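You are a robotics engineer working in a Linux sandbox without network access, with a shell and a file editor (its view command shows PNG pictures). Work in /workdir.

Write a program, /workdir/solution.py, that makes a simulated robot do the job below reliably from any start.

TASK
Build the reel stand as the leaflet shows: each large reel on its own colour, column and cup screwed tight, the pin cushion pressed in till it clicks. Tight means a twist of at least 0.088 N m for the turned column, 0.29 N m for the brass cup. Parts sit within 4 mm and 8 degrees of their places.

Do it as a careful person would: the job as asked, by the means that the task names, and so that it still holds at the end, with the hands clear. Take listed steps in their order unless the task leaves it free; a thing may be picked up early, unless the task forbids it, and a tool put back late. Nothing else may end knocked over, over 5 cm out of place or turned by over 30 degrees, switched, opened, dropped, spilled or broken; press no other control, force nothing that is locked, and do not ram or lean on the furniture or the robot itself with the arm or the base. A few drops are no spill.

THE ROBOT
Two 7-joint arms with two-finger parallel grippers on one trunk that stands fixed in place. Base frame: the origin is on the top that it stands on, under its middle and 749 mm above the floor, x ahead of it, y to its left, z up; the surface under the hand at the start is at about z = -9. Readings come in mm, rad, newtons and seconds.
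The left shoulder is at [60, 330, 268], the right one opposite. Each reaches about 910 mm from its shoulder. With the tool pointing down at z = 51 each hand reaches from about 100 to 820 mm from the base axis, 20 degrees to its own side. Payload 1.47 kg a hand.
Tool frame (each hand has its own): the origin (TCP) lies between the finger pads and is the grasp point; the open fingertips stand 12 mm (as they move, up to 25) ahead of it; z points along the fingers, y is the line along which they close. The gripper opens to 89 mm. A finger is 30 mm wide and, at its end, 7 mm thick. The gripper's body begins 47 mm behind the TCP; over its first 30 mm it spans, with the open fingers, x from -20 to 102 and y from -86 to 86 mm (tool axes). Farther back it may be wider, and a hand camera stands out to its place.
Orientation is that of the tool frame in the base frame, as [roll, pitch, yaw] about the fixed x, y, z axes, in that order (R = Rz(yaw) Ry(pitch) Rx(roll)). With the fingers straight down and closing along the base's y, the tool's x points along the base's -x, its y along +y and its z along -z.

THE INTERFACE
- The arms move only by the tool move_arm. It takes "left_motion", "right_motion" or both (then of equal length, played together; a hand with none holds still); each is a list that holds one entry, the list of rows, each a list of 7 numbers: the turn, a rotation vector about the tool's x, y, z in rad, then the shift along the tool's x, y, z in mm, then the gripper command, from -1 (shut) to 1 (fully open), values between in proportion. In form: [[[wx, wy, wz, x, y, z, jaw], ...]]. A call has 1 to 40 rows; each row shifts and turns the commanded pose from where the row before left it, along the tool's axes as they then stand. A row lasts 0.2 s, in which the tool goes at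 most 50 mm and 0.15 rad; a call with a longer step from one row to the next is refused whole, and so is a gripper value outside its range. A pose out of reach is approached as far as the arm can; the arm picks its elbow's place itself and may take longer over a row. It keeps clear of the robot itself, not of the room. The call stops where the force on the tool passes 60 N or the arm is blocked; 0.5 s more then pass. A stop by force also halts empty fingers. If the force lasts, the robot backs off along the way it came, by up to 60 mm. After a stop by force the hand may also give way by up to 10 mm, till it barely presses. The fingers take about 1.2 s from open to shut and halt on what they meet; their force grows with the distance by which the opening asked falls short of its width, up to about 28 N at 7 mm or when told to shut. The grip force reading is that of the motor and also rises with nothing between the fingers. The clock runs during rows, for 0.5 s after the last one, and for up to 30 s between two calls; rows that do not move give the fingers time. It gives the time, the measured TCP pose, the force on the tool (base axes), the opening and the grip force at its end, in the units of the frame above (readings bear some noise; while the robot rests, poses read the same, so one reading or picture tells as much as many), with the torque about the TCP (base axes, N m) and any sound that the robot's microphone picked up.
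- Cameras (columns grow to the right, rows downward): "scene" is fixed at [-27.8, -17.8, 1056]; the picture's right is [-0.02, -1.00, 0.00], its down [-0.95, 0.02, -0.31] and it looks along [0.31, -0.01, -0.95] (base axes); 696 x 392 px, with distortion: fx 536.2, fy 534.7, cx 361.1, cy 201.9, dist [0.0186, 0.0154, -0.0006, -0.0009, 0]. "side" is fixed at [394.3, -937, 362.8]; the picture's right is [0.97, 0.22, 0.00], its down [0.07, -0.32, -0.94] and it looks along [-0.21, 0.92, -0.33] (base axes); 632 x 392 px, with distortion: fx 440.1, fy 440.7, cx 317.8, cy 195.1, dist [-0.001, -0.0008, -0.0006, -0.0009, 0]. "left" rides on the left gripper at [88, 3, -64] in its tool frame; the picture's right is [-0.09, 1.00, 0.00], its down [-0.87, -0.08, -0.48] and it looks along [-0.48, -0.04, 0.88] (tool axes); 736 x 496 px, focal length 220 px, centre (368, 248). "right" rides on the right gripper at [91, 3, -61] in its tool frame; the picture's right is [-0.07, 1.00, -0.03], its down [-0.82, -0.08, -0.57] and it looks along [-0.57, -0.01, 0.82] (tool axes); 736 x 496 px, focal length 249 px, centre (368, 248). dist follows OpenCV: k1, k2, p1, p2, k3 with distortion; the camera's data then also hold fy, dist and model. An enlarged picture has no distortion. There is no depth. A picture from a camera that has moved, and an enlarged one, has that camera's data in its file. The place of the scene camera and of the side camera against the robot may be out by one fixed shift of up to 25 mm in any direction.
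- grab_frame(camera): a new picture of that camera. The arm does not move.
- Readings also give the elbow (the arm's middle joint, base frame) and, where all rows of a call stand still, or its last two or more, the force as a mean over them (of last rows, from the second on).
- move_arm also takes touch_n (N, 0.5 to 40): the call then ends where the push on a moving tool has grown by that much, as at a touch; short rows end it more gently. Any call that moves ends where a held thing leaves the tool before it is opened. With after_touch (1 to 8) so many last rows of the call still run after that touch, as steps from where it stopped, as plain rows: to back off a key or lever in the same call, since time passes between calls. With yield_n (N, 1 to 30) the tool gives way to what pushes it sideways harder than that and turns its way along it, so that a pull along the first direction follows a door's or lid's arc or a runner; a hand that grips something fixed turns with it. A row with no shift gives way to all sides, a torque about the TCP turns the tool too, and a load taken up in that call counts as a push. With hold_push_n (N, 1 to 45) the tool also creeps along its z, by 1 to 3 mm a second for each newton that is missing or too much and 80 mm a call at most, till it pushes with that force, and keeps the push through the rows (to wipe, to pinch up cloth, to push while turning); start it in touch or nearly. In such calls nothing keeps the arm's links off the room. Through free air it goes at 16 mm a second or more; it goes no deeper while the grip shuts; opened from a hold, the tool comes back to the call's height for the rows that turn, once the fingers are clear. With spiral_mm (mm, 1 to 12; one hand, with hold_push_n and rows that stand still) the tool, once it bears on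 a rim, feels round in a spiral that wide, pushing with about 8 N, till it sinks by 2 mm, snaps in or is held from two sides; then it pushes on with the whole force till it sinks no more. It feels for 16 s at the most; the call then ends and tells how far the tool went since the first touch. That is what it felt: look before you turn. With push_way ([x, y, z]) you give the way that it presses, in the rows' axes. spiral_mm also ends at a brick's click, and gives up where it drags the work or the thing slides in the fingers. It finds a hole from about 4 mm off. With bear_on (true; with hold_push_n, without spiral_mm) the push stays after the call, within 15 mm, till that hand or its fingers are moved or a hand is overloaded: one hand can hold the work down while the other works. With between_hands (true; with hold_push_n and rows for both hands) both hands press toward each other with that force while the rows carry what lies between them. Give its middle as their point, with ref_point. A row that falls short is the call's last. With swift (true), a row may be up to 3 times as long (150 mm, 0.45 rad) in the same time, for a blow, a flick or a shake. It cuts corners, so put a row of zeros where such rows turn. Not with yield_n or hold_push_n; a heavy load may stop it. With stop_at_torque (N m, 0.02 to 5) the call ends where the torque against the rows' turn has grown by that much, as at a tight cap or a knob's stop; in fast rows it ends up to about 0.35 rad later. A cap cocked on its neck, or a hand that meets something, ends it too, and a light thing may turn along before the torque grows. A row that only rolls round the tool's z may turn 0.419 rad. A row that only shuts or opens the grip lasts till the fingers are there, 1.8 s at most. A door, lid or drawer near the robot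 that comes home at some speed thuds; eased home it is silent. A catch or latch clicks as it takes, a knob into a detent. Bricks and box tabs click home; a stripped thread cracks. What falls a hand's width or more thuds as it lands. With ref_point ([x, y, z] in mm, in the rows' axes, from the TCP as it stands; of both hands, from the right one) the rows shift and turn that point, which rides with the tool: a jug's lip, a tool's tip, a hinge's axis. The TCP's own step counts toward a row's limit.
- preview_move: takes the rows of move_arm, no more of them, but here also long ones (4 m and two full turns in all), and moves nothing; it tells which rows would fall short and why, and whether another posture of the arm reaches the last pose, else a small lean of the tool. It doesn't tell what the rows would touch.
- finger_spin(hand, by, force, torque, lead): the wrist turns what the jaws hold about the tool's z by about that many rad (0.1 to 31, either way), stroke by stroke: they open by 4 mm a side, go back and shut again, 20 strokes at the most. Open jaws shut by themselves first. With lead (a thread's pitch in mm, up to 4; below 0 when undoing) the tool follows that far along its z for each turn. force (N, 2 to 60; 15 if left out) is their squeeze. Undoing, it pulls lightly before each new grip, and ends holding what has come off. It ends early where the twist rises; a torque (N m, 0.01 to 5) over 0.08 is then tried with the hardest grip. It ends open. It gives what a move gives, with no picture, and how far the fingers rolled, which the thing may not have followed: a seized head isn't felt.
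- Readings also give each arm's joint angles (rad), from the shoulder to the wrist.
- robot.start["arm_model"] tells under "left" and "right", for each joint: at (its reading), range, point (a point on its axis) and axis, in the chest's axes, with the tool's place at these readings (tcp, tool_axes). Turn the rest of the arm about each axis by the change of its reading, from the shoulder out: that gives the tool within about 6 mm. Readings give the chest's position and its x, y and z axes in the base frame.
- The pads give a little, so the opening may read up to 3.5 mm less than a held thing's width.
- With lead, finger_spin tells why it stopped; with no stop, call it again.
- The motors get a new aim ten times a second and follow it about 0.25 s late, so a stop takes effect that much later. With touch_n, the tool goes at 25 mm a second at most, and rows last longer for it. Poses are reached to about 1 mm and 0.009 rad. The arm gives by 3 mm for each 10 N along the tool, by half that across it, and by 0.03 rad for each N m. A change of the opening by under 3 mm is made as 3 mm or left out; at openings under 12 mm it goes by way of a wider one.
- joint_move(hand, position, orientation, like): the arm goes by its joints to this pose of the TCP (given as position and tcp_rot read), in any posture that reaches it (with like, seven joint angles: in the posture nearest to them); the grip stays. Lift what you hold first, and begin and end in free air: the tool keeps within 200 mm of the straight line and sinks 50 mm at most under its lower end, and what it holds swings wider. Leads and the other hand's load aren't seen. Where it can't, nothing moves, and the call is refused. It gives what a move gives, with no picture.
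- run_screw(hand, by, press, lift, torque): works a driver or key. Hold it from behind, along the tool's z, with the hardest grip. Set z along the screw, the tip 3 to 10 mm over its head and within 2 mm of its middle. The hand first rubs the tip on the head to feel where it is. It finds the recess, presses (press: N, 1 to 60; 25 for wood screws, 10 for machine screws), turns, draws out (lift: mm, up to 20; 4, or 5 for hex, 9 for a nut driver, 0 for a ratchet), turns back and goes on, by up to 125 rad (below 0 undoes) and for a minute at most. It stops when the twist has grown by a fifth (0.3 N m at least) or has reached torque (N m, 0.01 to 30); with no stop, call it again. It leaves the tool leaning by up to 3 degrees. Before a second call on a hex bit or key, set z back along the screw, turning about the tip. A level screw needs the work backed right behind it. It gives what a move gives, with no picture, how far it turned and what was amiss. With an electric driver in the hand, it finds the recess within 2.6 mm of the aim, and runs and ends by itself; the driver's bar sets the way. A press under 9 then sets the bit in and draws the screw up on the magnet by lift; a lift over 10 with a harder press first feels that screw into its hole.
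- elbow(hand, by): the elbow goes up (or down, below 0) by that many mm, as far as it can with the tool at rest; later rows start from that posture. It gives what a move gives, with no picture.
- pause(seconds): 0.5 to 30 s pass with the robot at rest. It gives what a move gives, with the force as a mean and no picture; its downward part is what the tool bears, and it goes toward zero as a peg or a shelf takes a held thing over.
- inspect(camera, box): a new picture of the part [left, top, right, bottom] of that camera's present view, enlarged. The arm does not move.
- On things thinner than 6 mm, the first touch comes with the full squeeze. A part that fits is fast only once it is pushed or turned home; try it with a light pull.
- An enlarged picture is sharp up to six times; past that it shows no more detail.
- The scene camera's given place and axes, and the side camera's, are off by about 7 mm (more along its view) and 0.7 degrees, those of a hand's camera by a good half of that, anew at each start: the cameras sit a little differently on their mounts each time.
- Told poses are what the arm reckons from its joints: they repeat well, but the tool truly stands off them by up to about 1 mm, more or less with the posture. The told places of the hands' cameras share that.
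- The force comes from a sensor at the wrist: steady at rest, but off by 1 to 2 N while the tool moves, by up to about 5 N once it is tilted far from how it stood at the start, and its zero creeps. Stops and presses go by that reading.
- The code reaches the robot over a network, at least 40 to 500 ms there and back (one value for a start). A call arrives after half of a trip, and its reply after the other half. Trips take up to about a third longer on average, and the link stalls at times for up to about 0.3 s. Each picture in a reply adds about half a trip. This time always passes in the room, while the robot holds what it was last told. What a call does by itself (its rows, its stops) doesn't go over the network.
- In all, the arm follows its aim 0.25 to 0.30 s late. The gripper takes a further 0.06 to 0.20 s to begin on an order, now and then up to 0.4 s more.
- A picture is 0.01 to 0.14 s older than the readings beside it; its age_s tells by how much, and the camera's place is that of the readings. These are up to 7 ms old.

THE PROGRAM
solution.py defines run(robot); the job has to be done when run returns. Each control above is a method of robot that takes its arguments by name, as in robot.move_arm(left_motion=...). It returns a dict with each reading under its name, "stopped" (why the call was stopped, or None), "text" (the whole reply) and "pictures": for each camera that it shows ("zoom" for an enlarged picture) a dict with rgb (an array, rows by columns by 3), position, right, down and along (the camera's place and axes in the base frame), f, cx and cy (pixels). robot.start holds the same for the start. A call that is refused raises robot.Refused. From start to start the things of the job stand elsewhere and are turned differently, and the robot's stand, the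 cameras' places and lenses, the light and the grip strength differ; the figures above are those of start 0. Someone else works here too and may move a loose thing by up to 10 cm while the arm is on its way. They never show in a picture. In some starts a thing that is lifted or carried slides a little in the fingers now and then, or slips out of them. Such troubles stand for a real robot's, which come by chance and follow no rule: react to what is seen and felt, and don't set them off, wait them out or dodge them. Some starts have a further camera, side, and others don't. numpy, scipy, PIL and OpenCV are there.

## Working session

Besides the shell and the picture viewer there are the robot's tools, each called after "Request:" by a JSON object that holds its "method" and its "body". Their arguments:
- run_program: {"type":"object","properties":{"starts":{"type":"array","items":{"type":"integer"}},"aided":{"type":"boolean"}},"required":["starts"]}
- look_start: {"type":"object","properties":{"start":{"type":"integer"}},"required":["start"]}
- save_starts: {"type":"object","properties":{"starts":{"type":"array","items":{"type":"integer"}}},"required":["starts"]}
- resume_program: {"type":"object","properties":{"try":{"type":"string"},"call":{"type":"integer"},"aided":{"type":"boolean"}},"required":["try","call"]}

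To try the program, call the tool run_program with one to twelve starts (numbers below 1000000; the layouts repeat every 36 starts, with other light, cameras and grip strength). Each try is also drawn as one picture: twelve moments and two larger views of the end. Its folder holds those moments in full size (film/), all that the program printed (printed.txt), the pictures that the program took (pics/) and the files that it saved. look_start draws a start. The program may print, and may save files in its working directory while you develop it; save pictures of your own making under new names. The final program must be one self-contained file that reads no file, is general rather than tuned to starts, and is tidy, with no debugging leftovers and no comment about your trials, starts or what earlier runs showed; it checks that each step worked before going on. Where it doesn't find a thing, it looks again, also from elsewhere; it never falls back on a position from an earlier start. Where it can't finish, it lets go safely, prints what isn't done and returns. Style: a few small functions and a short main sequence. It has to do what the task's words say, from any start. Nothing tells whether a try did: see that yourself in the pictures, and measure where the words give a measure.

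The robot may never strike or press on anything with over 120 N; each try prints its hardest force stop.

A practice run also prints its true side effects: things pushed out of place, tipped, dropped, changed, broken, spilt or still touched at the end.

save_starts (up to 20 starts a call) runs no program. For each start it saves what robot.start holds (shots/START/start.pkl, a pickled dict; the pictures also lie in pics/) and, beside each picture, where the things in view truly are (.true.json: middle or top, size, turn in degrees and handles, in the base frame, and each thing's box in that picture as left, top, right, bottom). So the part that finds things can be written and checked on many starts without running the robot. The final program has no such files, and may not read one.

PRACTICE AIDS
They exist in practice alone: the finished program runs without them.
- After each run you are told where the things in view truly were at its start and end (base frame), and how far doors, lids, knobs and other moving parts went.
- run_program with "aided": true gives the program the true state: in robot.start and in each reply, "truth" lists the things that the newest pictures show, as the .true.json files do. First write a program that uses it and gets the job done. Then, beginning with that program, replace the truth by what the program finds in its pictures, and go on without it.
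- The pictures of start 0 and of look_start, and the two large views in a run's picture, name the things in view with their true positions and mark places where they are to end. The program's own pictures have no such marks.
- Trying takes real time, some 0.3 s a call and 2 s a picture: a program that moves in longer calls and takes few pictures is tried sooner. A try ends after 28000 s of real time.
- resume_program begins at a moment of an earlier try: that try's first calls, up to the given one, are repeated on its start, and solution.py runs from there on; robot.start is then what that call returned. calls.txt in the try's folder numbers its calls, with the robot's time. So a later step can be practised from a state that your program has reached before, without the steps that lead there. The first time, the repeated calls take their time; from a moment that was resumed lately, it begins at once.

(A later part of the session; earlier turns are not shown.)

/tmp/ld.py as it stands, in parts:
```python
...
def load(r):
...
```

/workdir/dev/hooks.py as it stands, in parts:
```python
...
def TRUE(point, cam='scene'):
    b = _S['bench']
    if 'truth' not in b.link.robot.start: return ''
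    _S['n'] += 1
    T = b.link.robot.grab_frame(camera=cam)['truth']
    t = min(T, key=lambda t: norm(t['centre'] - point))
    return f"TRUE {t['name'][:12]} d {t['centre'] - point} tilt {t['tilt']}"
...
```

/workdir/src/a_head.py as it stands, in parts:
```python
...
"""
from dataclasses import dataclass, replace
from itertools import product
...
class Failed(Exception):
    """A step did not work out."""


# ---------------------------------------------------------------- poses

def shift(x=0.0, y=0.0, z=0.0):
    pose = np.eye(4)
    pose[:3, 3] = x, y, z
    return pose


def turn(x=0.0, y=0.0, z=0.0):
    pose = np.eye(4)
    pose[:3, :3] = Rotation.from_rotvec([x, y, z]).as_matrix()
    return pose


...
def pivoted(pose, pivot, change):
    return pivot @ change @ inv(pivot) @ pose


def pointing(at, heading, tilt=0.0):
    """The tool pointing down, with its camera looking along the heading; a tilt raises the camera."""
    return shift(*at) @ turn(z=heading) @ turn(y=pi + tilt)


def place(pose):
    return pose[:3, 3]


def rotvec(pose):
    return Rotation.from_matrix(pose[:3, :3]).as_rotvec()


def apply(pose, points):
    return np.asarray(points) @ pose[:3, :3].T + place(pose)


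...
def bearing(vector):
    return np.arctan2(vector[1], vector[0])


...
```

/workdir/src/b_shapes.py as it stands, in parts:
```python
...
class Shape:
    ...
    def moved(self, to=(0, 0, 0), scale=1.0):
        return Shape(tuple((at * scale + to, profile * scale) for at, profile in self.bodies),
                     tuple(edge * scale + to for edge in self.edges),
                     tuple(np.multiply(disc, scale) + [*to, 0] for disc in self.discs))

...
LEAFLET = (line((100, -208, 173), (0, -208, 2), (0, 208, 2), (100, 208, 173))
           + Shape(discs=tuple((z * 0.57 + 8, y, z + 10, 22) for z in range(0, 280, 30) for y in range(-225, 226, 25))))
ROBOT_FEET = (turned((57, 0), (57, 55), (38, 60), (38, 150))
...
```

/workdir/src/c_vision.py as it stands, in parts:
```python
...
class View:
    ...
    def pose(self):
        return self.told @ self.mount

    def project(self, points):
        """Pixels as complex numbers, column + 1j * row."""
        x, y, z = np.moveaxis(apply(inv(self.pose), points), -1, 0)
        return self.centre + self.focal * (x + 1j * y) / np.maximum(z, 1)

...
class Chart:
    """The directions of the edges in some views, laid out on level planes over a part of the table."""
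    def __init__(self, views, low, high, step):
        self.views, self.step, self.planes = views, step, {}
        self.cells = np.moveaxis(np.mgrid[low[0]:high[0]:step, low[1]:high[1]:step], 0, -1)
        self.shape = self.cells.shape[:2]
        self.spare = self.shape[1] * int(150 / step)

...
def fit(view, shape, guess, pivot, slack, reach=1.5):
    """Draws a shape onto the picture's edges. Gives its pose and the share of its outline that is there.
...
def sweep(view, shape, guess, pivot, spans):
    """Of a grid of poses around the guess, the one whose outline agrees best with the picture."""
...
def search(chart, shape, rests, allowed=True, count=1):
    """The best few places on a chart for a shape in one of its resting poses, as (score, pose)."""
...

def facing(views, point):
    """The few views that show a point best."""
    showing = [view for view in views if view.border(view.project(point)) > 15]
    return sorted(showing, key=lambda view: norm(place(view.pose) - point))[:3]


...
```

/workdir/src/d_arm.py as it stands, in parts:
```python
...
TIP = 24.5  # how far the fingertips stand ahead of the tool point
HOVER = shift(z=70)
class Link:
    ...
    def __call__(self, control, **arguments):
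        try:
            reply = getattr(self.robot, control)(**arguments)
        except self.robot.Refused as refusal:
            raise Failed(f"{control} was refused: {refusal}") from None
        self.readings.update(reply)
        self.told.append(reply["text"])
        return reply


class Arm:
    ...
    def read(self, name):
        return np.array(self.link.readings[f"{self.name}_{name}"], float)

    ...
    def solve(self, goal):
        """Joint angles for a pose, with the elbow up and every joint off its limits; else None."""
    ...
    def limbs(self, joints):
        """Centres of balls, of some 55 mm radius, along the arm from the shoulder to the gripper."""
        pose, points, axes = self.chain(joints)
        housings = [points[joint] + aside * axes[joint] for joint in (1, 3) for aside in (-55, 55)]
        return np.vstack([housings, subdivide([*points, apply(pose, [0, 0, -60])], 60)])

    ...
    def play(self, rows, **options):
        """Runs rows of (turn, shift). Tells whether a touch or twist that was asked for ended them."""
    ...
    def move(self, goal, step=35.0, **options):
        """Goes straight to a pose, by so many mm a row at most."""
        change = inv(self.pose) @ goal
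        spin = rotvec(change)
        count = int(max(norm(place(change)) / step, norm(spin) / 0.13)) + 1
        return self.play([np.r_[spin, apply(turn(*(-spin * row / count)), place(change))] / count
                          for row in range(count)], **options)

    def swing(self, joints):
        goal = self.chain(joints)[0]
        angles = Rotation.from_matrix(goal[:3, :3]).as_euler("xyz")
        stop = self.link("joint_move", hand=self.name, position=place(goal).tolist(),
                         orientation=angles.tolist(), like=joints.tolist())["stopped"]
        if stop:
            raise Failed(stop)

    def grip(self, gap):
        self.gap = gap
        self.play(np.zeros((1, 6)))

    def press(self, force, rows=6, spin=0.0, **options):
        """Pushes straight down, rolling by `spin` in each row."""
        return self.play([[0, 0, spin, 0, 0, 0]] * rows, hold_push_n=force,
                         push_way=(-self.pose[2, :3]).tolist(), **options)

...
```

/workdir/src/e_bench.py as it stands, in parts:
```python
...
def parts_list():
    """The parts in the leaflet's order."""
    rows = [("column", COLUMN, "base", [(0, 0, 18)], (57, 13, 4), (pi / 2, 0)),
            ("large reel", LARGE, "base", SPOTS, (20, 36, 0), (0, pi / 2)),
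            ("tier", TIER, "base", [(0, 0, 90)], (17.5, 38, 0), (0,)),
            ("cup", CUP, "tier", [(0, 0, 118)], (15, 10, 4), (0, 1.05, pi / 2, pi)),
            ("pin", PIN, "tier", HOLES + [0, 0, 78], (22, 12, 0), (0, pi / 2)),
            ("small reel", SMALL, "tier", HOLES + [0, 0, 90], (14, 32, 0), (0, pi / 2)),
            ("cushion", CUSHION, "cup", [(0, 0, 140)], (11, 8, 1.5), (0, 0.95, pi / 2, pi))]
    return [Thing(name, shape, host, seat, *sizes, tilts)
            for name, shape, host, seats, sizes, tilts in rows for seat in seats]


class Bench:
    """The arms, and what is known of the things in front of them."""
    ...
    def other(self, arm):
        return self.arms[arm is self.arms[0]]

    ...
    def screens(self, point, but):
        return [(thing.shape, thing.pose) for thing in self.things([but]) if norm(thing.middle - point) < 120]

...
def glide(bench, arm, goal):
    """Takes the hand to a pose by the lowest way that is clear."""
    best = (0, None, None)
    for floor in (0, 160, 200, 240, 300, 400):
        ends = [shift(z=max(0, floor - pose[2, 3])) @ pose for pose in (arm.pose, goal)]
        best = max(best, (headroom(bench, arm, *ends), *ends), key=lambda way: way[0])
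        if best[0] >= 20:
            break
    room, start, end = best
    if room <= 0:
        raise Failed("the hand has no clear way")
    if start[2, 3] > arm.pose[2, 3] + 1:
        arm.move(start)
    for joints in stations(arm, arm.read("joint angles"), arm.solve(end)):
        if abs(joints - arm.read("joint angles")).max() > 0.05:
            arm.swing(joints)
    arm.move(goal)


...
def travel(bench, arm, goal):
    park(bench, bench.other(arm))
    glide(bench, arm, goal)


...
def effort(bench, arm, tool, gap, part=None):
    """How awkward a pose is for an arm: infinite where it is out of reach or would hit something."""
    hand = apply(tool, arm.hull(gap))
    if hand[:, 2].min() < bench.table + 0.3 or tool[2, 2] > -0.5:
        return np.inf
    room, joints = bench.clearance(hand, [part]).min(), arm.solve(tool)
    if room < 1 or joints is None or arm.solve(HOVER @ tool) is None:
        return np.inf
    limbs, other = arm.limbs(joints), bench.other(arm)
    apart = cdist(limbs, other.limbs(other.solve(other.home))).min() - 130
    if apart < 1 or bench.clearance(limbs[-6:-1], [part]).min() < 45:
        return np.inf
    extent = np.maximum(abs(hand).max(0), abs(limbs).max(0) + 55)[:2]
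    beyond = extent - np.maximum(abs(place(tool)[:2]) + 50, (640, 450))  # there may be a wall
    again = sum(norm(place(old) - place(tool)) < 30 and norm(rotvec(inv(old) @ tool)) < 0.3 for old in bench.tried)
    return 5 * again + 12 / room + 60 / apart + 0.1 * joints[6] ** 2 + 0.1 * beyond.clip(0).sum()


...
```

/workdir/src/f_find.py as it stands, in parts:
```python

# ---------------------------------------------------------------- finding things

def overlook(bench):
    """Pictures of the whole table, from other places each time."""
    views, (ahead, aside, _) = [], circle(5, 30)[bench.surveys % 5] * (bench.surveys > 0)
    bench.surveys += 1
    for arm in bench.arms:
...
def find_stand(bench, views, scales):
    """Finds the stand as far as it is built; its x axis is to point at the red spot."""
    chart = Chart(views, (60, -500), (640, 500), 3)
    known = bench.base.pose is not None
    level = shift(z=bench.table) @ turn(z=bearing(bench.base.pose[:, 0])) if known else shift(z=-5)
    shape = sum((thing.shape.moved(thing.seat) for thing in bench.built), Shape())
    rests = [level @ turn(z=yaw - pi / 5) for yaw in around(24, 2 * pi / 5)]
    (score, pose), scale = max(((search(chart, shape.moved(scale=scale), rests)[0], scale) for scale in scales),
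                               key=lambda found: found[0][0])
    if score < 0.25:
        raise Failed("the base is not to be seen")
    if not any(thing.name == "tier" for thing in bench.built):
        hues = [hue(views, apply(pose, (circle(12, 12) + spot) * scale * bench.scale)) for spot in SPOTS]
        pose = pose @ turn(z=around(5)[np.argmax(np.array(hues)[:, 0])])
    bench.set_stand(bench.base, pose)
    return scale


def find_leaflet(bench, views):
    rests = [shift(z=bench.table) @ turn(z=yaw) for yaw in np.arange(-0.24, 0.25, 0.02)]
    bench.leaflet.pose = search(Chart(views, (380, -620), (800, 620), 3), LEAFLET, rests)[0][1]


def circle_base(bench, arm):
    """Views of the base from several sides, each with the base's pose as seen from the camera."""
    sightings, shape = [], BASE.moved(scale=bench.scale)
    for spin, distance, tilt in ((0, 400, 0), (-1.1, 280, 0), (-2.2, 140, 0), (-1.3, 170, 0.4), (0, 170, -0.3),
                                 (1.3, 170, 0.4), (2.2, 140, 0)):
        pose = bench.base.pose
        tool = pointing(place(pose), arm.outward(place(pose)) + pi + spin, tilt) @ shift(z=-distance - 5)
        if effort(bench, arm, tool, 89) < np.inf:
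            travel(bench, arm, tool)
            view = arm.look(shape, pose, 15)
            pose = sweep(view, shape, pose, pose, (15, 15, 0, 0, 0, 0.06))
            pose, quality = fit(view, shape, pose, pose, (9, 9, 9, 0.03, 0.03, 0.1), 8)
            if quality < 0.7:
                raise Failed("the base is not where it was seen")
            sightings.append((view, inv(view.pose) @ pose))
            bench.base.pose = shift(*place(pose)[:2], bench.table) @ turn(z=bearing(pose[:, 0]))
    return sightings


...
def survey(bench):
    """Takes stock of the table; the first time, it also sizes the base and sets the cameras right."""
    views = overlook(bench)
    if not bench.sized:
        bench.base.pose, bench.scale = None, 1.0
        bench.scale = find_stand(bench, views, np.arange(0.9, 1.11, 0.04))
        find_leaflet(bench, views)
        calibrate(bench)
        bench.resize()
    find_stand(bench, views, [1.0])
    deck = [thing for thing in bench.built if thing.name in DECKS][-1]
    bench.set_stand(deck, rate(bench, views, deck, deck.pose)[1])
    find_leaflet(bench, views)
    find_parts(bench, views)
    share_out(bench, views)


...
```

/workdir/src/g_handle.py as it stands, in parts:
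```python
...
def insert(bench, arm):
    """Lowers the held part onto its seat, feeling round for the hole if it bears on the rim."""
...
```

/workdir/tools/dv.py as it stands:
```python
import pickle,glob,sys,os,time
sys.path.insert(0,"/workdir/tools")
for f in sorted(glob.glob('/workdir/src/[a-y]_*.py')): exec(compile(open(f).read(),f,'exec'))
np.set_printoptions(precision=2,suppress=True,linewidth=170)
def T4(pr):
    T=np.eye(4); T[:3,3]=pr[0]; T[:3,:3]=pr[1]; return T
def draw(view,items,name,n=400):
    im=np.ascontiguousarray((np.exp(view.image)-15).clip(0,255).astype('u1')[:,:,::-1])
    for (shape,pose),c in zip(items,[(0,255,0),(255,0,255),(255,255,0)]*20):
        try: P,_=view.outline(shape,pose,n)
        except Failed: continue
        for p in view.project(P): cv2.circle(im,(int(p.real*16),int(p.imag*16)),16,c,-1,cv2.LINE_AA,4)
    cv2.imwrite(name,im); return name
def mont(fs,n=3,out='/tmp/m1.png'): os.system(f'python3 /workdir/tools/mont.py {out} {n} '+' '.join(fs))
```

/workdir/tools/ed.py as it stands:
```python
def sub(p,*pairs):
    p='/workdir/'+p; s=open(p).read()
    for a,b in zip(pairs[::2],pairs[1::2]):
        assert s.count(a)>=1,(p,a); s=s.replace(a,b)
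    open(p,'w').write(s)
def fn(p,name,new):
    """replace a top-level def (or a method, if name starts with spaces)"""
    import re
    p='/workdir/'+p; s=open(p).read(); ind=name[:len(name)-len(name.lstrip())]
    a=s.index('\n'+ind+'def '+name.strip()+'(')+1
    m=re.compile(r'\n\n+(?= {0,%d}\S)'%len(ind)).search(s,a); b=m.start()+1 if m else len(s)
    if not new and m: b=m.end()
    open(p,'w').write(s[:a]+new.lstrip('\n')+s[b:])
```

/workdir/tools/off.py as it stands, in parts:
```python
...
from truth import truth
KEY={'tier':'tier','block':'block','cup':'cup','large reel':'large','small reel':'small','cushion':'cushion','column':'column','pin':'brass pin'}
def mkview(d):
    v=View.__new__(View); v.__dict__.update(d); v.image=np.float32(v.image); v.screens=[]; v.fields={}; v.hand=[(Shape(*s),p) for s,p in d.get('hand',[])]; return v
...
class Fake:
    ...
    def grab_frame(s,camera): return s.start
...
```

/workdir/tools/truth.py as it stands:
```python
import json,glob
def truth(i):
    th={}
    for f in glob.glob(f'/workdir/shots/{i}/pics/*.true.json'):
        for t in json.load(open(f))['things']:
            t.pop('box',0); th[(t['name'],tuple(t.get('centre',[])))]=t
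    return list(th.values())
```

View /tmp/m1.png

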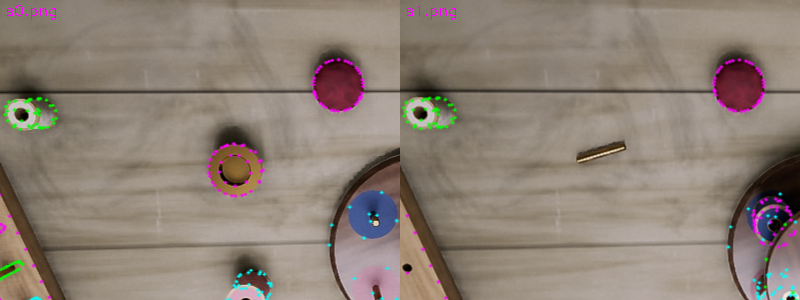

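```bash
cd /workdir && grep -h heard runs/020_*/log.txt | awk '{$1="";print}' | sort | uniq -c; for d in runs/020_*; do echo -n "${d: -3}: "; awk '/PART large/{exit} / j7 /{match($0,/j7 [-0-9.]+/); j=substr($0,RSTART+3,RLENGTH-3); match($0,/Tz [-0-9.]+/); t=substr($0,RSTART+3,RLENGTH-3); s=($0~/torque|twist/)?"S":""; a[n++]=j":"t s} END{for(i=n-6;i<n;i++) printf "%s ", a[i]; print ""}' $d/log.txt; done;  for d in runs/020_*; do echo -n "${d: -3}: "; awk '/PART pin/{exit} / j7 /{match($0,/j7 [-0-9.]+/); j=substr($0,RSTART+3,RLENGTH-3); match($0,/Tz [-0-9.]+/); t=substr($0,RSTART+3,RLENGTH-3); s=($0~/torque|twist/)?"S":""; a[n++]=t s} END{for(i=n-13;i<n;i++) printf "%s ", a[i]; print ""}' $d/log.txt; done; grep -E 'locate tier' runs/020_start149/log.txt | awk '{printf "%s:%s ", $1,$NF}'
```

```text
     10  ['heard: snap']
      4  ['heard: thud']
144: -2.557:0.01 -2.566:-0.01 -0.625:-0.06S -0.661:0.05 -0.693:0.23 -0.728:0.45 
145: -2.522:0.08 -2.56:0.09 -2.599:0.08 -2.634:0.09 -2.674:0.23 -2.704:0.26 
146: 2.149:0.09 2.114:0.1 2.07:0.11 2.03:0.01 1.993:0.11 1.967:0.51 
148:       
149: -0.311:-0.08S -0.346:0.07 -0.387:0.07 -0.424:0.07 -0.464:0.07 -0.501:0.26 
150: -1.995:0.11 -2.033:0.11 -2.072:0.24 -2.115:0.24 -2.154:0.25 -2.187:0.31 
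151: 2.517:0.0S 2.552:0.07 2.587:0.08 2.625:0.08 2.665:0.08 2.686:0.76 
152: 1.618:0.07 1.585:0.08 1.541:0.08 1.501:0.08 1.468:0.24 1.44:0.6 
153: 2.702:0.01 -0.293:-0.06S -0.26:0.07 -0.216:0.08 -0.182:0.07 -0.143:0.33 
154: -0.916:0.07 -0.955:0.09 -0.991:0.08 -1.031:0.08 -1.066:0.23 -1.105:0.28 
156: 0.801:0.06 0.84:0.09 0.88:0.1 0.923:0.07 0.96:0.23 0.993:0.31 
157: -2.723:0.02 -2.419:0.02 -2.707:0.01 0.197:-0.07S 0.157:0.08 0.133:0.52 
144: 0.01 0.0 0.03 0.03 0.04 -0.02S 0.06 0.05 0.06 0.28 0.38 0.37 0.43 
145: 0.04 0.03 0.09S 0.14 0.17 0.23 0.25 -0.03S 0.09 0.06 0.1 0.39 0.43 
146: -0.02 0.02 0.01 0.01 -0.08S 0.09 0.09 0.09 0.26 0.27 0.36 0.38 0.44 
148:              
149: 0.04 0.0S 0.02 0.02 0.04 -0.05S 0.09 0.09 0.09 0.3 0.36 0.36 0.42 
150: -0.01 0.0 0.01 0.02 0.03 0.04 -0.01S 0.02 0.09 0.1 0.21 0.39 0.41 
151: 0.01 0.01 0.01 -0.05S 0.04 0.06 0.05 0.2 0.22 0.25 0.3 0.34 0.4 
152: 0.04 0.03 0.04 0.03 0.02 -0.05S 0.07 0.07 0.17 0.26 0.28 0.35 0.41 
153: 0.03 0.04 -0.04S 0.08 0.08 0.16 0.23 0.24 0.3 0.32 0.35 0.4 0.46 
154: 0.26 0.3 0.34 0.35 0.37 0.35 0.3 0.25 0.2 0.17 0.07 0.17 0.42 
156: 0.18 0.23 0.29 0.37 0.37 0.36 0.3 0.24 0.13 0.07 0.05 0.39 0.47 
157: 0.02 0.03 0.04 0.02 0.02 -0.02S 0.07 0.07 0.08 0.31 0.36 0.38 0.47 
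341:-0.0 376:0.1 387:-0.1 428:-0.2 445:-0.1 451:0.1 468:-0.0 474:0.0 491:-0.0 497:-0.0 514:-0.0 521:4.8 537:0.2 543:-0.1 559:-0.2 565:-0.2 580:0.3 586:-0.5 604:0.2 610:-2.3 
```

```bash
cd /workdir && awk '/PART pin/{exit} {a[n++]=$0} END{for(i=n-22;i<n;i++) print a[i]}' runs/020_start156/log.txt | cut -c1-130;  awk '/PART large/{exit} {a[n++]=$0} END{for(i=n-9;i<n-3;i++) print a[i]}' runs/020_start151/log.txt | cut -c1-130; grep YAWS runs/020_start156/log.txt; sed -n '509,514p' runs/020_start149/calls.txt; awk '$1>=505 && $1<=521' runs/020_start149/log.txt | cut -c1-150
```

```text
448    stroke twist 0
454    took 47.1 of 47.1 off [-0.3 -0.5  0.1]
455       r p [279.3, 111.2, 165.8] j7 -1.016 F [-1.2, -1.2, -0.2] Tz -0.09 o 47.1   the torque grew by the amount asked
456       r p [279.3, 111.4, 165.8] j7 -0.984 F [-2.2, -5.1, 7.7] Tz 0.11 o 47.1  
457       r p [279.2, 111.4, 165.8] j7 -0.944 F [-2.0, -5.3, 7.9] Tz 0.18 o 47.1  
458       r p [279.2, 111.4, 165.8] j7 -0.909 F [-2.4, -6.6, 9.7] Tz 0.23 o 47.1  
459       r p [279.2, 111.4, 165.8] j7 -0.873 F [-2.4, -6.5, 9.7] Tz 0.29 o 47.1  
460       r p [279.2, 111.4, 165.8] j7 -0.834 F [-2.1, -5.4, 7.7] Tz 0.37 o 47.1  
461       r p [279.0, 111.7, 165.7] j7 -0.789 F [-2.8, -6.2, 9.6] Tz 0.37 o 47.1  
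462       r p [279.3, 111.9, 165.3] j7 -0.752 F [-2.3, -3.5, 8.6] Tz 0.36 o 47.1  
463       r p [279.4, 112.0, 164.8] j7 -0.71 F [-2.5, -3.8, 8.7] Tz 0.3 o 47.1  
464       r p [279.1, 112.1, 164.5] j7 -0.674 F [-3.3, -3.4, 7.4] Tz 0.24 o 46.7  
465       r p [279.1, 112.2, 164.1] j7 -0.628 F [-3.4, -3.6, 7.2] Tz 0.13 o 46.4  
466       r p [279.1, 112.7, 163.7] j7 -0.583 F [-3.7, -4.3, 9.0] Tz 0.07 o 46.0  
467       r p [279.2, 112.6, 163.4] j7 -0.552 F [-3.7, -4.5, 8.9] Tz 0.05 o 45.6  
468       r p [279.1, 112.7, 163.2] j7 -0.515 F [-2.2, -1.5, 6.1] Tz 0.39 o 45.6  
469       r p [278.9, 113.1, 162.8] j7 -0.48 F [-2.8, -2.1, 8.1] Tz 0.47 o 45.6  
469    stroke twist 0.44999999999999996
471   done screw
472    locate tier r q 0.93 at [279.4 111.6  95.9] moved [0.7 0.3] -0.0
474    seated cup q 0.95 [ 0.3 -0.4  0.7 -0.1] TRUE upper tier d [ -0.4   0.4 -29.9] tilt 0
475    YAWS [('reel ', [279.0, 112.0, 29.0], -96.0), ('upper', [279.0, 112.0, 112.0], 83.0)]
156       r p [315.1, -102.4, 98.8] j7 2.587 F [-3.0, -2.9, 8.1] Tz 0.08 o 29.2  
157       r p [315.2, -102.4, 98.8] j7 2.625 F [-2.9, -2.9, 7.4] Tz 0.08 o 29.2  
158       r p [315.2, -102.4, 98.8] j7 2.665 F [-2.9, -3.1, 7.7] Tz 0.08 o 29.2  
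159       r p [315.2, -102.3, 98.7] j7 2.686 F [-2.1, -4.0, 7.9] Tz 0.76 o 29.2  
159    stroke twist 0.75
161   done screw
218    YAWS [('reel ', [279.0, 111.0, 29.0], -96.0), ('upper', [410.0, -321.0, 15.0], 63.0)]
372    YAWS [('reel ', [279.0, 111.0, 29.0], -96.0), ('upper', [279.0, 111.0, 112.0], 83.0)]
475    YAWS [('reel ', [279.0, 112.0, 29.0], -96.0), ('upper', [279.0, 112.0, 112.0], 83.0)]
695    YAWS [('reel ', [279.0, 112.0, 29.0], -96.0), ('upper', [279.0, 112.0, 112.0], 83.0)]
509 911.1 s joint_move
510 912.0 s move_arm
511 912.2 s inspect
512 912.6 s grab_frame
513 912.8 s inspect
514 916.2 s move_arm
506    took 6.7 of 6.8 off [0.1 0.  0.3]
513    hold pin q 0.95 foot [-0.3  0.1  1.7] tilt [ 0.   0.9 -0. ] tight 0.95 [0.3 0.2 0.9] o 6.7 TRUE brass pin d [-0.8 -0.2 -0.1] tilt 0 x [-0.3  1.
514    locate tier r q 0.94 at [279.3  48.4  86.3] moved [0.6 0.3] -0.0
517       r p [270.5, 92.0, 146.1] j7 -0.757 F [-1.0, 0.0, 0.0] Tz 0.0 o 6.7   touch
518       r p [269.6, 90.6, 133.8] j7 -0.759 F [-1.3, 6.7, 4.8] Tz -0.01 o 6.7 SPIRAL  [-1.0, -1.4, -1.4] 
520    inserted [-0.6  0.1 -1.5]
521    locate tier r q 0.90 at [282.6  47.8  86.3] moved [ 3.3 -0.6] 4.8
```

```bash
cd /workdir && cat > dev/e12.py <<'E'

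def run(robot):
    np.set_printoptions(precision=1, suppress=True)
    import pickle
    st = pickle.load(open('/workdir/shots/5/start.pkl', 'rb'))
    for k in ('arm_model', 'chest position'): robot.start.setdefault(k, st[k])
    b = Bench(robot); a = b.arms[1]; a.gap = 0
    def say(tag):
        T = robot.grab_frame(camera='right')['truth']
        print(tag, 'F', a.read('force'), 'Tz', a.read('ft_torque')[2], [t['yaw'] for k in ('base', 'column', 'tier') for t in T if k in t['name']])
    say('start')
    a.move(shift(*np.array([270.0, 91.3, 133]) - place(a.pose)) @ a.pose, 2, touch_n=5); print(place(a.pose))
    a.press(8, 12); print(place(a.pose)); say('in')
    a.move(shift(z=2.5) @ a.pose)
    axis = shift(279.3, 48.4)
    for d in (1,) * 4 + (-1,) * 6:
        a.move(pivoted(a.pose, axis, turn(z=0.04 * d))); say('drag %d' % d)
    a.grip(17); a.move(HOVER @ a.pose); a.grip(58)
    goal = pointing((279.3, 48.4, 86.3 - 90 + 138.5 + TIP), bearing(-a.pose[:, 0]))
    a.move(HOVER @ goal); a.move(goal, 3, touch_n=5); a.grip(0); print(a.read('opening'))
    for d in (-1,) * 8 + (1,) * 18 + (-1,) * 8:
        a.play([[0, 0, 0.02 * d, 0, 0, 0]] * 2 + [[0] * 6] * 3, hold_push_n=8); say('cup %d' % d)
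E
tools/mk dev/e12.py
```

```text
1229 /workdir/solution.py
```

Request:
{"method": "resume_program", "body": {"try": "020_start149", "call": 513, "aided": true}}

```text
start 149: the program ran to its end; ended at 1019 s after 101 calls; force stops 0; side effects: rs cup is still touched; picture: runs/022_start149/film.png
truly, at the start (base frame, mm): reel stand base middle [284.0, 55.0, 24.0], turned -78.0 degrees; large red reel middle [423.0, -414.0, 19.0], turned -33.0 degrees; large yellow reel middle [370.0, 192.0, 19.0], turned 117.0 degrees; large green reel middle [354.0, 363.0, 19.0], turned 94.0 degrees; large blue reel middle [256.0, 199.0, 19.0], turned 40.0 degrees; large pink reel middle [432.0, 165.0, 19.0], turned -80.0 degrees; upper tier middle [129.0, -184.0, 11.0], turned 77.0 degrees; brass pin middle [333.0, -155.0, 24.0], turned -178.0 degrees; small white reel middle [90.0, 178.0, 12.0], turned 38.0 degrees; brass pin middle [361.0, -178.0, 24.0], turned 72.0 degrees; small white reel middle [285.0, -110.0, 12.0], turned 170.0 degrees; brass pin middle [388.0, -201.0, 24.0], turned 168.0 degrees; small white reel middle [457.0, -353.0, 12.0], turned -176.0 degrees; brass pin middle [416.0, -224.0, 24.0], turned -139.0 degrees; small white reel middle [184.0, -410.0, 12.0], turned -167.0 degrees; turned column middle [332.0, 269.0, 12.0], turned -112.0 degrees
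truly, at the end (base frame, mm): reel stand base middle [279.0, 50.0, 24.0], turned -78.0 degrees; large red reel middle [220.0, 37.0, 37.0], turned -112.0 degrees; large yellow reel middle [273.0, -10.0, 37.0], turned 63.0 degrees; large green reel middle [334.0, 25.0, 37.0], turned 73.0 degrees; large blue reel middle [320.0, 93.0, 37.0], turned 3.0 degrees; large pink reel middle [249.0, 101.0, 37.0], turned -50.0 degrees; upper tier middle [279.0, 49.0, 101.0], turned 27.0 degrees; brass pin middle [240.0, 29.0, 112.0], turned 176.0 degrees; small white reel middle [90.0, 178.0, 12.0], turned 38.0 degrees; brass pin middle [299.0, 10.0, 112.0], turned -23.0 degrees; small white reel middle [285.0, -110.0, 12.0], turned 170.0 degrees; brass pin middle [318.0, 69.0, 112.0], turned 164.0 degrees; small white reel middle [457.0, -353.0, 12.0], turned -176.0 degrees; brass pin middle [259.0, 88.0, 112.0], turned -36.0 degrees; small white reel middle [184.0, -410.0, 12.0], turned -167.0 degrees; turned column middle [279.0, 49.0, 70.0], turned -132.0 degrees
  -0.3  6.7] Tz 0.01 [-78.0, -148.0, 12.0]
drag 1 F [1.3 1.2 3.1] Tz 0.0 [-78.0, -148.0, 12.0]
drag 1 F [1.6 0.6 3.2] Tz 0.0 [-78.0, -146.0, 14.0]
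drag 1 F [1.5 0.8 3.1] Tz -0.01 [-78.0, -143.0, 17.0]
drag 1 F [1.5 0.4 2.9] Tz 0.0 [-78.0, -141.0, 18.0]
drag -1 F [-0.7 -0.4  3.8] Tz -0.01 [-78.0, -141.0, 18.0]
drag -1 F [-2.1  0.5  4. ] Tz 0.01 [-78.0, -141.0, 18.0]
drag -1 F [-2.8 -0.3  4.7] Tz -0.01 [-78.0, -144.0, 16.0]
drag -1 F [-2.7 -0.2  4.7] Tz -0.03 [-78.0, -145.0, 14.0]
drag -1 F [-3.4 -0.9  4.9] Tz 0.0 [-78.0, -148.0, 12.0]
drag -1 F [-4.8 -1.2  5.3] Tz 0.0 [-78.0, -148.0, 12.0]
43.2
cup -1 F [-3.1 -3.4  8.5] Tz -0.08 [-78.0, -146.0, 14.0]
cup -1 F [-3.2 -3.5  8.4] Tz -0.07 [-78.0, -144.0, 16.0]
cup -1 F [-3.2 -3.3  8.3] Tz -0.07 [-78.0, -141.0, 18.0]
cup -1 F [-3.1 -3.2  8.2] Tz -0.07 [-78.0, -139.0, 20.0]
cup -1 F [-2.9 -3.6  8.2] Tz -0.06 [-78.0, -137.0, 23.0]
cup -1 F [-2.4 -2.8  6.3] Tz -0.05 [-78.0, -134.0, 25.0]
cup -1 F [-2.9 -3.5  8.4] Tz -0.05 [-78.0, -132.0, 27.0]
cup -1 F [-1.4 -2.3  7.5] Tz 0.0 [-78.0, -130.0, 30.0]
cup 1 F [-2.9 -3.1  8. ] Tz 0.02 [-78.0, -130.0, 30.0]
cup 1 F [-3.2 -1.7  7.5] Tz 0.04 [-78.0, -131.0, 29.0]
cup 1 F [-2.8 -1.   7.5] Tz 0.04 [-78.0, -133.0, 26.0]
cup 1 F [-3.5 -2.   9.6] Tz 0.06 [-78.0, -135.0, 24.0]
cup 1 F [-3.6 -2.1  9.5] Tz 0.07 [-78.0, -137.0, 22.0]
cup 1 F [-2.9 -1.3  7.7] Tz 0.07 [-78.0, -140.0, 20.0]
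cup 1 F [-3.4 -2.1  9.6] Tz 0.08 [-78.0, -142.0, 17.0]
cup 1 F [-3.5 -2.1  9.5] Tz 0.07 [-78.0, -144.0, 15.0]
cup 1 F [-3.3 -2.1  9.5] Tz 0.08 [-78.0, -147.0, 13.0]
cup 1 F [-3.3 -2.5  9.4] Tz 0.24 [-78.0, -148.0, 11.0]
cup 1 F [-2.6 -1.9  7.7] Tz 0.38 [-78.0, -148.0, 11.0]
cup 1 F [-2.6 -1.7  7.4] Tz 0.45 [-78.0, -148.0, 11.0]
cup 1 F [-2.6 -1.8  7.5] Tz 0.52 [-78.0, -148.0, 11.0]
cup 1 F [-3.3 -2.9  9.4] Tz 0.54 [-78.0, -148.0, 11.0]
cup 1 F [-2.9 -2.7  9.5] Tz 0.55 [-78.0, -148.0, 11.0]
cup 1 F [-3.1 -2.6  9.5] Tz 0.5 [-78.0, -148.0, 11.0]
cup 1 F [-3.3 -0.7  9. ] Tz 0.43 [-78.0, -148.0, 11.0]
cup 1 F [-3.  -0.3  8.1] Tz 0.43 [-78.0, -148.0, 11.0]
cup -1 F [-2.3  0.5  8.2] Tz -0.09 [-78.0, -147.0, 12.0]
cup -1 F [-3.9 -0.1  8.9] Tz -0.08 [-78.0, -145.0, 14.0]
cup -1 F [-2.3  0.6  7.9] Tz -0.06 [-78.0, -143.0, 16.0]
cup -1 F [-2.4  0.4  8.1] Tz -0.08 [-78.0, -141.0, 19.0]
cup -1 F [-3.5  0.   8.7] Tz -0.06 [-78.0, -139.0, 21.0]
cup -1 F [-1.9  1.4  6.4] Tz -0.04 [-78.0, -137.0, 23.0]
cup -1 F [-2.2  0.5  8.2] Tz -0.07 [-78.0, -134.0, 25.0]
cup -1 F [-2.3  0.5  8.2] Tz -0.05 [-78.0, -132.0, 27.0]
```

```bash
cd /workdir && head -5 runs/022_start149/printed.txt; python3 - <<'E'
s=open('/workdir/dev/e12.py').read()
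a=s.index("    a.move(shift(z=2.5)"); b=s.index("    a.grip(17)")
s=s[:a]+s[b:]
s=s[:s.index("    for d in (-1,) * 8")]+'''    def steps(d, n, push=8):
        o = []
        for _ in range(n):
            a.play([[0, 0, d, 0, 0, 0]] + [[0] * 6] * 3, hold_push_n=push); o.append('%.3f:%.2f' % (a.read('joint angles')[6], a.read('ft_torque')[2]))
        print(d, *o); say('')
    steps(-0.005, 14); steps(0.02, 8); a.grip(58); a.move(HOVER @ a.pose); a.move(shift(z=-69) @ a.pose); a.grip(0); steps(-0.005, 14)
'''
open('/workdir/dev/e13.py','w').write(s)
E
tools/mk dev/e13.py
```

```text
start F [-0.6  0.5  0. ] Tz 0.0 [-78.0, -148.0, 12.0]
[270.   91.8 135.3]
[270.5  92.5 135.3]
in F [-1.  -0.3  6.7] Tz 0.01 [-78.0, -148.0, 12.0]
drag 1 F [1.3 1.2 3.1] Tz 0.0 [-78.0, -148.0, 12.0]
1229 /workdir/solution.py
```

Request:
{"method": "resume_program", "body": {"try": "020_start149", "call": 513, "aided": true}}

```text
start 149: the program ran to its end; ended at 1001 s after 55 calls; force stops 0; side effects: rs cup is still touched; picture: runs/023_start149/film.png
truly, at the start (base frame, mm): reel stand base middle [284.0, 55.0, 24.0], turned -78.0 degrees; large red reel middle [423.0, -414.0, 19.0], turned -33.0 degrees; large yellow reel middle [370.0, 192.0, 19.0], turned 117.0 degrees; large green reel middle [354.0, 363.0, 19.0], turned 94.0 degrees; large blue reel middle [256.0, 199.0, 19.0], turned 40.0 degrees; large pink reel middle [432.0, 165.0, 19.0], turned -80.0 degrees; upper tier middle [129.0, -184.0, 11.0], turned 77.0 degrees; brass pin middle [333.0, -155.0, 24.0], turned -178.0 degrees; small white reel middle [90.0, 178.0, 12.0], turned 38.0 degrees; brass pin middle [361.0, -178.0, 24.0], turned 72.0 degrees; small white reel middle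 [285.0, -110.0, 12.0], turned 170.0 degrees; brass pin middle [388.0, -201.0, 24.0], turned 168.0 degrees; small white reel middle [457.0, -353.0, 12.0], turned -176.0 degrees; brass pin middle [416.0, -224.0, 24.0], turned -139.0 degrees; small white reel middle [184.0, -410.0, 12.0], turned -167.0 degrees; turned column middle [332.0, 269.0, 12.0], turned -112.0 degrees
truly, at the end (base frame, mm): reel stand base middle [279.0, 50.0, 24.0], turned -78.0 degrees; large red reel middle [220.0, 37.0, 37.0], turned -112.0 degrees; large yellow reel middle [273.0, -10.0, 37.0], turned 63.0 degrees; large green reel middle [334.0, 25.0, 37.0], turned 74.0 degrees; large blue reel middle [320.0, 94.0, 37.0], turned 3.0 degrees; large pink reel middle [249.0, 101.0, 37.0], turned -50.0 degrees; upper tier middle [279.0, 49.0, 101.0], turned 15.0 degrees; brass pin middle [237.0, 38.0, 112.0], turned 163.0 degrees; small white reel middle [90.0, 178.0, 12.0], turned 38.0 degrees; brass pin middle [291.0, 7.0, 112.0], turned -35.0 degrees; small white reel middle [285.0, -110.0, 12.0], turned 170.0 degrees; brass pin middle [321.0, 60.0, 111.0], turned 152.0 degrees; small white reel middle [457.0, -353.0, 12.0], turned -176.0 degrees; brass pin middle [268.0, 92.0, 111.0], turned -45.0 degrees; small white reel middle [184.0, -410.0, 12.0], turned -167.0 degrees; turned column middle [279.0, 50.0, 70.0], turned -145.0 degrees
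start F [-0.6  0.5  0. ] Tz 0.0 [-78.0, -148.0, 12.0]
[270.2  91.9 135.3]
[270.5  92.5 135.2]
in F [-1.  -0.3  6.7] Tz 0.01 [-78.0, -148.0, 12.0]
43.7
-0.005 -0.833:-0.01 -0.840:-0.08 -0.845:-0.08 -0.852:-0.07 -0.859:-0.09 -0.859:-0.07 -0.866:-0.06 -0.874:-0.08 -0.880:-0.08 -0.881:-0.09 -0.888:-0.08 -0.895:-0.07 -0.897:-0.06 -0.902:-0.07
 F [-3.2 -3.2  8.5] Tz -0.07 [-78.0, -145.0, 15.0]
0.02 -0.892:0.08 -0.871:0.07 -0.859:0.06 -0.834:0.17 -0.813:0.13 -0.784:0.13 -0.766:0.10 -0.745:0.01
 F [-3.9 -2.   9.7] Tz 0.01 [-78.0, -148.0, 12.0]
-0.005 -0.742:-0.01 -0.747:-0.09 -0.754:-0.09 -0.761:-0.09 -0.761:-0.08 -0.768:-0.08 -0.773:-0.09 -0.780:-0.08 -0.780:-0.06 -0.787:-0.08 -0.794:-0.07 -0.801:-0.07 -0.806:-0.07 -0.806:-0.06
 F [-3.5 -3.8  8.8] Tz -0.06 [-78.0, -145.0, 15.0]
```

```bash
cd /workdir && cat > tools/holds.py <<'E'
import sys,re,numpy as np
n=0
for f in sys.argv[1:]:
    L=open(f).read().split('\n')
    for i,l in enumerate(L):
        m=re.search(r' hold (\w+).*TRUE (.*) d \[(.*?)\] tilt (\d+)',l)
        if m and m[1] not in('cup','cushion'):
            d=np.array(m[3].split(),float); n+=1
            if np.linalg.norm(d)>2 or 2<int(m[4])<178: print(f.split('/')[1][-3:],re.sub(r' +',' ',l)[:190],'|',[re.sub(' +',' ',x)[-40:] for x in L[i:i+6] if 'inserted' in x or 'FAILED' in x][:1])
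print(n)
E
python3 tools/holds.py runs/020_*/log.txt; grep -h ' seated ' runs/020_*/log.txt | sed 's/.*seated //; s/large reel/large/; s/small reel/small/' | awk '{if(!($1 in m)||$3<m[$1])m[$1]=$3} END{for(k in m) printf "%s %s; ",k,m[k]; print ""}';  grep -h '  locate ' runs/020_*/log.txt | sed 's/.*locate //; s/large reel/large/; s/small reel/small/' | awk '{if(!($1 in m)||$4<m[$1])m[$1]=$4} END{for(k in m) printf "%s %s; ",k,m[k]; print ""}'; for d in runs/020_*; do echo -n "$(grep -c 'stroke twist' $d/log.txt) "; done
```

```text
149 536 hold small reel q 0.84 foot [-0.4 0.1 0.9] tilt [ 0. 5.9 -0. ] tight 0.96 [-0.3 0.2 -0.2] o 23.5 TRUE small white d [-1.7 -0.7 0.8] tilt 0 x [0.9 0.4 0. ] | ['542 inserted [1. 0. 0.2]']
150 846 hold small reel q 0.78 foot [-1.8 -0.2 -1.5] tilt [ 0. -2.3 -0. ] tight 0.7 [-2. -0.1 -0.5] o 24.4 TRUE small white d [-0.2 0.9 3.2] tilt 0 x [-0.2 0.9 -0.4] | ['852 inserted [-0.1 0.1 -2.2]']
164
column 0.87; small 0.79; tier 0.94; large 0.87; pin 0.90; cup 0.92; cushion 0.92; 
column 0.91; small 0.85; tier 0.78; base 0.70; large 0.83; pin 0.92; cup 0.82; cushion 0.85; 
8 7 8 0 8 8 7 8 9 8 9 8 
```

```bash
cd /workdir && cat > /tmp/t4.py <<'E'
exec(open('/workdir/tools/off.py').read())
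for f in sys.argv[1:]:
    D=pickle.load(open(f,'rb')); V=[mkview(d) for d in D['views']]; ch=Chart(V,(380,-620),(800,620),3)
    rests=[shift(z=D['base'][2,3])@turn(z=y) for y in np.arange(-.24,.25,.02)]
    print('%.2f'%D['scale'],place(D['leaflet']).round(),[int(100*search(ch,LEAFLET.moved(scale=s),rests)[0][0]) for s in np.arange(.9,1.11,.02)])
E
export OMP_NUM_THREADS=1 OPENBLAS_NUM_THREADS=1; ls runs/020_start1{44,46,53,56,50,57}/sv1.pkl | xargs -P2 -n3 python3 /tmp/t4.py; python3 - <<'E'
import sys; sys.path.insert(0,'/workdir/tools')
from truth import truth
print([(i,*[int(c) for c in t['centre'][:2]]) for i in range(36) for t in truth(i) if 'base' in t['name']])
E
```

```text
[(0, 267, 66), (1, 262, 64), (2, 377, 119), (3, 309, -6), (4, 182, 133), (5, 284, 55), (6, 302, 23), (7, 314, -106), (8, 308, -30), (9, 258, 39), (10, 314, 69), (11, 304, 24), (12, 278, 111), (13, 290, 93), (14, 289, -27), (15, 348, 56), (16, 253, -68), (17, 327, 17), (18, 246, 176), (19, 214, 42), (20, 193, 145), (21, 308, -31), (22, 272, -41), (23, 319, 7), (24, 268, -90), (25, 313, 12), (26, 295, 87), (27, 255, 122), (28, 270, 60), (29, 273, 69), (30, 233, -126), (31, 254, 21), (32, 279, 170), (33, 271, -73), (34, 320, 165), (35, 295, 9)]Traceback (most recent call last):
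  File "/tmp/t4.py", line 5, in <module>
    print('%.2f'%D['scale'],place(D['leaflet']).round(),[int(100*search(ch,LEAFLET.moved(scale=s),rests)[0][0]) for s in np.arange(.9,1.11,.02)])
                                                                 ~~~~~~^^^^^^^^^^^^^^^^^^^^^^^^^^^^^^^^^
  File "/workdir/src/c_vision.py", line 165, in search
    score = chart.match(points[level], tangents[level]) * allowed
            ~~~~~~~~~~~^^^^^^^^^^^^^^^^^^^^^^^^^^^^^^^^
  File "/workdir/src/c_vision.py", line 92, in match
    score += np.float32([way.real, way.imag]) @ self.plane(3 * z)[:, first:first + score.size]
ValueError: operands could not be broadcast together with shapes (57960,) (57898,) (57960,) 
Traceback (most recent call last):
  File "/tmp/t4.py", line 5, in <module>
    print('%.2f'%D['scale'],place(D['leaflet']).round(),[int(100*search(ch,LEAFLET.moved(scale=s),rests)[0][0]) for s in np.arange(.9,1.11,.02)])
                                                                 ~~~~~~^^^^^^^^^^^^^^^^^^^^^^^^^^^^^^^^^
  File "/workdir/src/c_vision.py", line 165, in search
    score = chart.match(points[level], tangents[level]) * allowed
            ~~~~~~~~~~~^^^^^^^^^^^^^^^^^^^^^^^^^^^^^^^^
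  File "/workdir/src/c_vision.py", line 92, in match
    score += np.float32([way.real, way.imag]) @ self.plane(3 * z)[:, first:first + score.size]
ValueError: operands could not be broadcast together with shapes (57960,) (57898,) (57960,) 
```

```bash
cd /workdir && sed -i 's|int(150 / step)|int(180 / step)|' src/c_vision.py; export OMP_NUM_THREADS=1 OPENBLAS_NUM_THREADS=1; ls runs/020_start1{44,46,53,56,50,57}/sv1.pkl | xargs -P2 -n3 python3 /tmp/t4.py
```

```text
1.06 [524.  -2.  -9.] [51, 48, 49, 50, 50, 55, 53, 56, 59, 49, 50]
0.96 [512.  49.  -2.] [52, 54, 53, 55, 55, 54, 65, 68, 56, 52, 51]
1.02 [551.  64.  -7.] [50, 51, 52, 51, 51, 63, 51, 51, 49, 46, 46]
0.95 [506. -11.  -3.] [53, 51, 50, 57, 49, 45, 43, 44, 42, 45, 43]
1.07 [503. 148.  -0.] [50, 50, 53, 52, 50, 49, 50, 56, 60, 51, 49]
0.97 [512. 121.  -0.] [49, 50, 50, 53, 52, 55, 64, 53, 48, 46, 45]
```

```bash
cd /workdir && python3 - <<'E'
exec(open('/workdir/tools/ed.py').read())
sub('src/a_head.py','from dataclasses','from contextlib import suppress\nfrom dataclasses','''    """A step did not work out."""
''','''    """A step did not work out."""


class OutOfReach(Failed):
    """A move cannot be made; nothing has been disturbed."""
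''')
sub('src/b_shapes.py','(z * 0.57 + 8, y, z + 10, 22) for z in range(0, 280, 30) for y in range(-225, 226, 25)','(z * 0.57 + 17, y, z + 30, 22) for z in range(0, 270, 30) for y in range(-200, 201, 25)')
sub('src/c_vision.py','''def facing(views''','''def search_sizes(chart, shape, rests, scales):
    """The best place for a shape of unknown size, as (score, pose, scale)."""
    return max(((*search(chart, shape.moved(scale=scale), rests)[0], scale) for scale in scales),
               key=lambda found: found[0])


def facing(views''')
sub('src/d_arm.py','raise Failed(f"{control} was refused','raise OutOfReach(f"{control} was refused','''    def swing(self''','''    def preview(self, goal):
        change = inv(self.pose) @ goal
        row = np.r_[rotvec(change), place(change), 0].tolist()
        if "fall short" in self.link("preview_move", **{f"{self.name}_motion": [[row]]})["text"]:
            raise OutOfReach("the arm would fall short")

    def swing(self''')
sub('src/e_bench.py','raise Failed("the hand has no clear way")','raise OutOfReach("the hand has no clear way")','(22, 12, 0), (0, pi / 2))','(22, 12, 0), (pi / 2,))',
'''    apart = cdist(limbs, other.limbs(other.solve(other.home))).min() - 130
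''','''    parked = other.limbs(other.solve(other.home))
    apart = min(cdist(limbs, parked).min() - 130, cdist(hand, parked).min() - 55)
''')
fn('src/e_bench.py','hover','''
def hover(bench, options, what):
    """Brings a hand over the easiest (effort, arm, pose, ...) that the robot can do. Gives that choice."""
    for cost, arm, tool, *more in sorted(options, key=lambda option: option[0]):
        if cost < np.inf:
            with suppress(OutOfReach):
                travel(bench, arm, HOVER @ tool)
                arm.preview(tool)
                bench.tried.append(tool)
                return arm, tool, *more
    raise Failed(f"no hand can get at {what}")
''')
fn('src/e_bench.py','easiest','')
s=open('src/e_bench.py').read().rstrip('\n')+'\n'; open('src/e_bench.py','w').write(s)
sub('src/f_find.py','''    (score, pose), scale = max(((search(chart, shape.moved(scale=scale), rests)[0], scale) for scale in scales),
                               key=lambda found: found[0][0])
''','''    score, pose, scale = search_sizes(chart, shape, rests, scales)
''','''    bench.leaflet.pose = search(Chart(views, (380, -620), (800, 620), 3), LEAFLET, rests)[0][1]
''','''    _, pose, scale = search_sizes(Chart(views, (380, -620), (800, 620), 3), LEAFLET, rests, SIZES)
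    bench.leaflet.shape, bench.leaflet.pose = LEAFLET.moved(scale=scale), pose
''','np.arange(0.9, 1.11, 0.04)','SIZES[::2]','''finding things

''','''finding things

SIZES = np.arange(0.9, 1.11, 0.02)


''','''        if effort(bench, arm, tool, 89) < np.inf:
            travel(''','''        if effort(bench, arm, tool, 89) == np.inf:
            continue
        with suppress(OutOfReach):
            travel(''')
fn('src/f_find.py','rate','''
def doubt(bench, view, thing, pose):
    """What speaks against a sighting: an odd way to lie, an earlier miss, or that it runs on like a seam."""
    axis = apply(pose, np.outer(np.linspace(-0.5, 1.5, 21), [0, 0, thing.height]))
    colours = view.colours(view.project(axis[None]))[0]
    contrast = min(norm(colours[6:15].mean(0) - beyond.mean(0)) for beyond in (colours[1:5], colours[16:20]))
    return (0.08 * (abs(abs(pose[2, 2]) - np.cos(thing.tilts[0])) > 0.1)
            + 0.08 * (axis[10, 2] > bench.table + thing.height / 2 + 10)
            + 0.2 * sum(norm(axis[10] - miss) < 12 for miss in bench.misses)
            + 0.3 * (thing.name == "pin") * max(0, 1 - contrast))


def rate(bench, views, thing, guess):
    """How well the pictures show a thing near a guessed pose, and the pose as fitted."""
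    middle, qualities = apply(guess, [0, 0, thing.height / 2]), []
    for view in facing(views, middle):
        view.screens = bench.screens(middle, thing)
        if not qualities:
            guess = sweep(view, thing.looks, guess, shift(*middle), (7, 7, 0, 0, 0, 0.06))
        pose, quality = fit(view, thing.looks, guess, shift(*middle), (2, 2, 0, 0, 0, 0.05))
        if quality:
            guess = guess if qualities else pose
            qualities.append(quality - doubt(bench, view, thing, pose))
    return np.mean(sorted(qualities)[-2:] or [0]), guess
''')
E
grep -n "likely" src/f_find.py
```

```text
130:def find_kind(bench, views, chart, group, likely, thorough):
132:    rated = [rate(bench, views, group[0], pose) for pose in likely + guesses(bench, chart, group[0], thorough)]
133:    rated = [(quality + 0.1 * (index < len(likely)), pose) for index, (quality, pose) in enumerate(rated)]
150:        group, likely = [thing for thing in things if thing.name == name], [p for n, p in expected if n == name]
152:            likely += [bench.block.pose @ shift(*slot * bench.scale) for slot in SLOTS]
154:            find_kind(bench, views, chart, group, likely, name == sought.name and bench.surveys > 1)
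```

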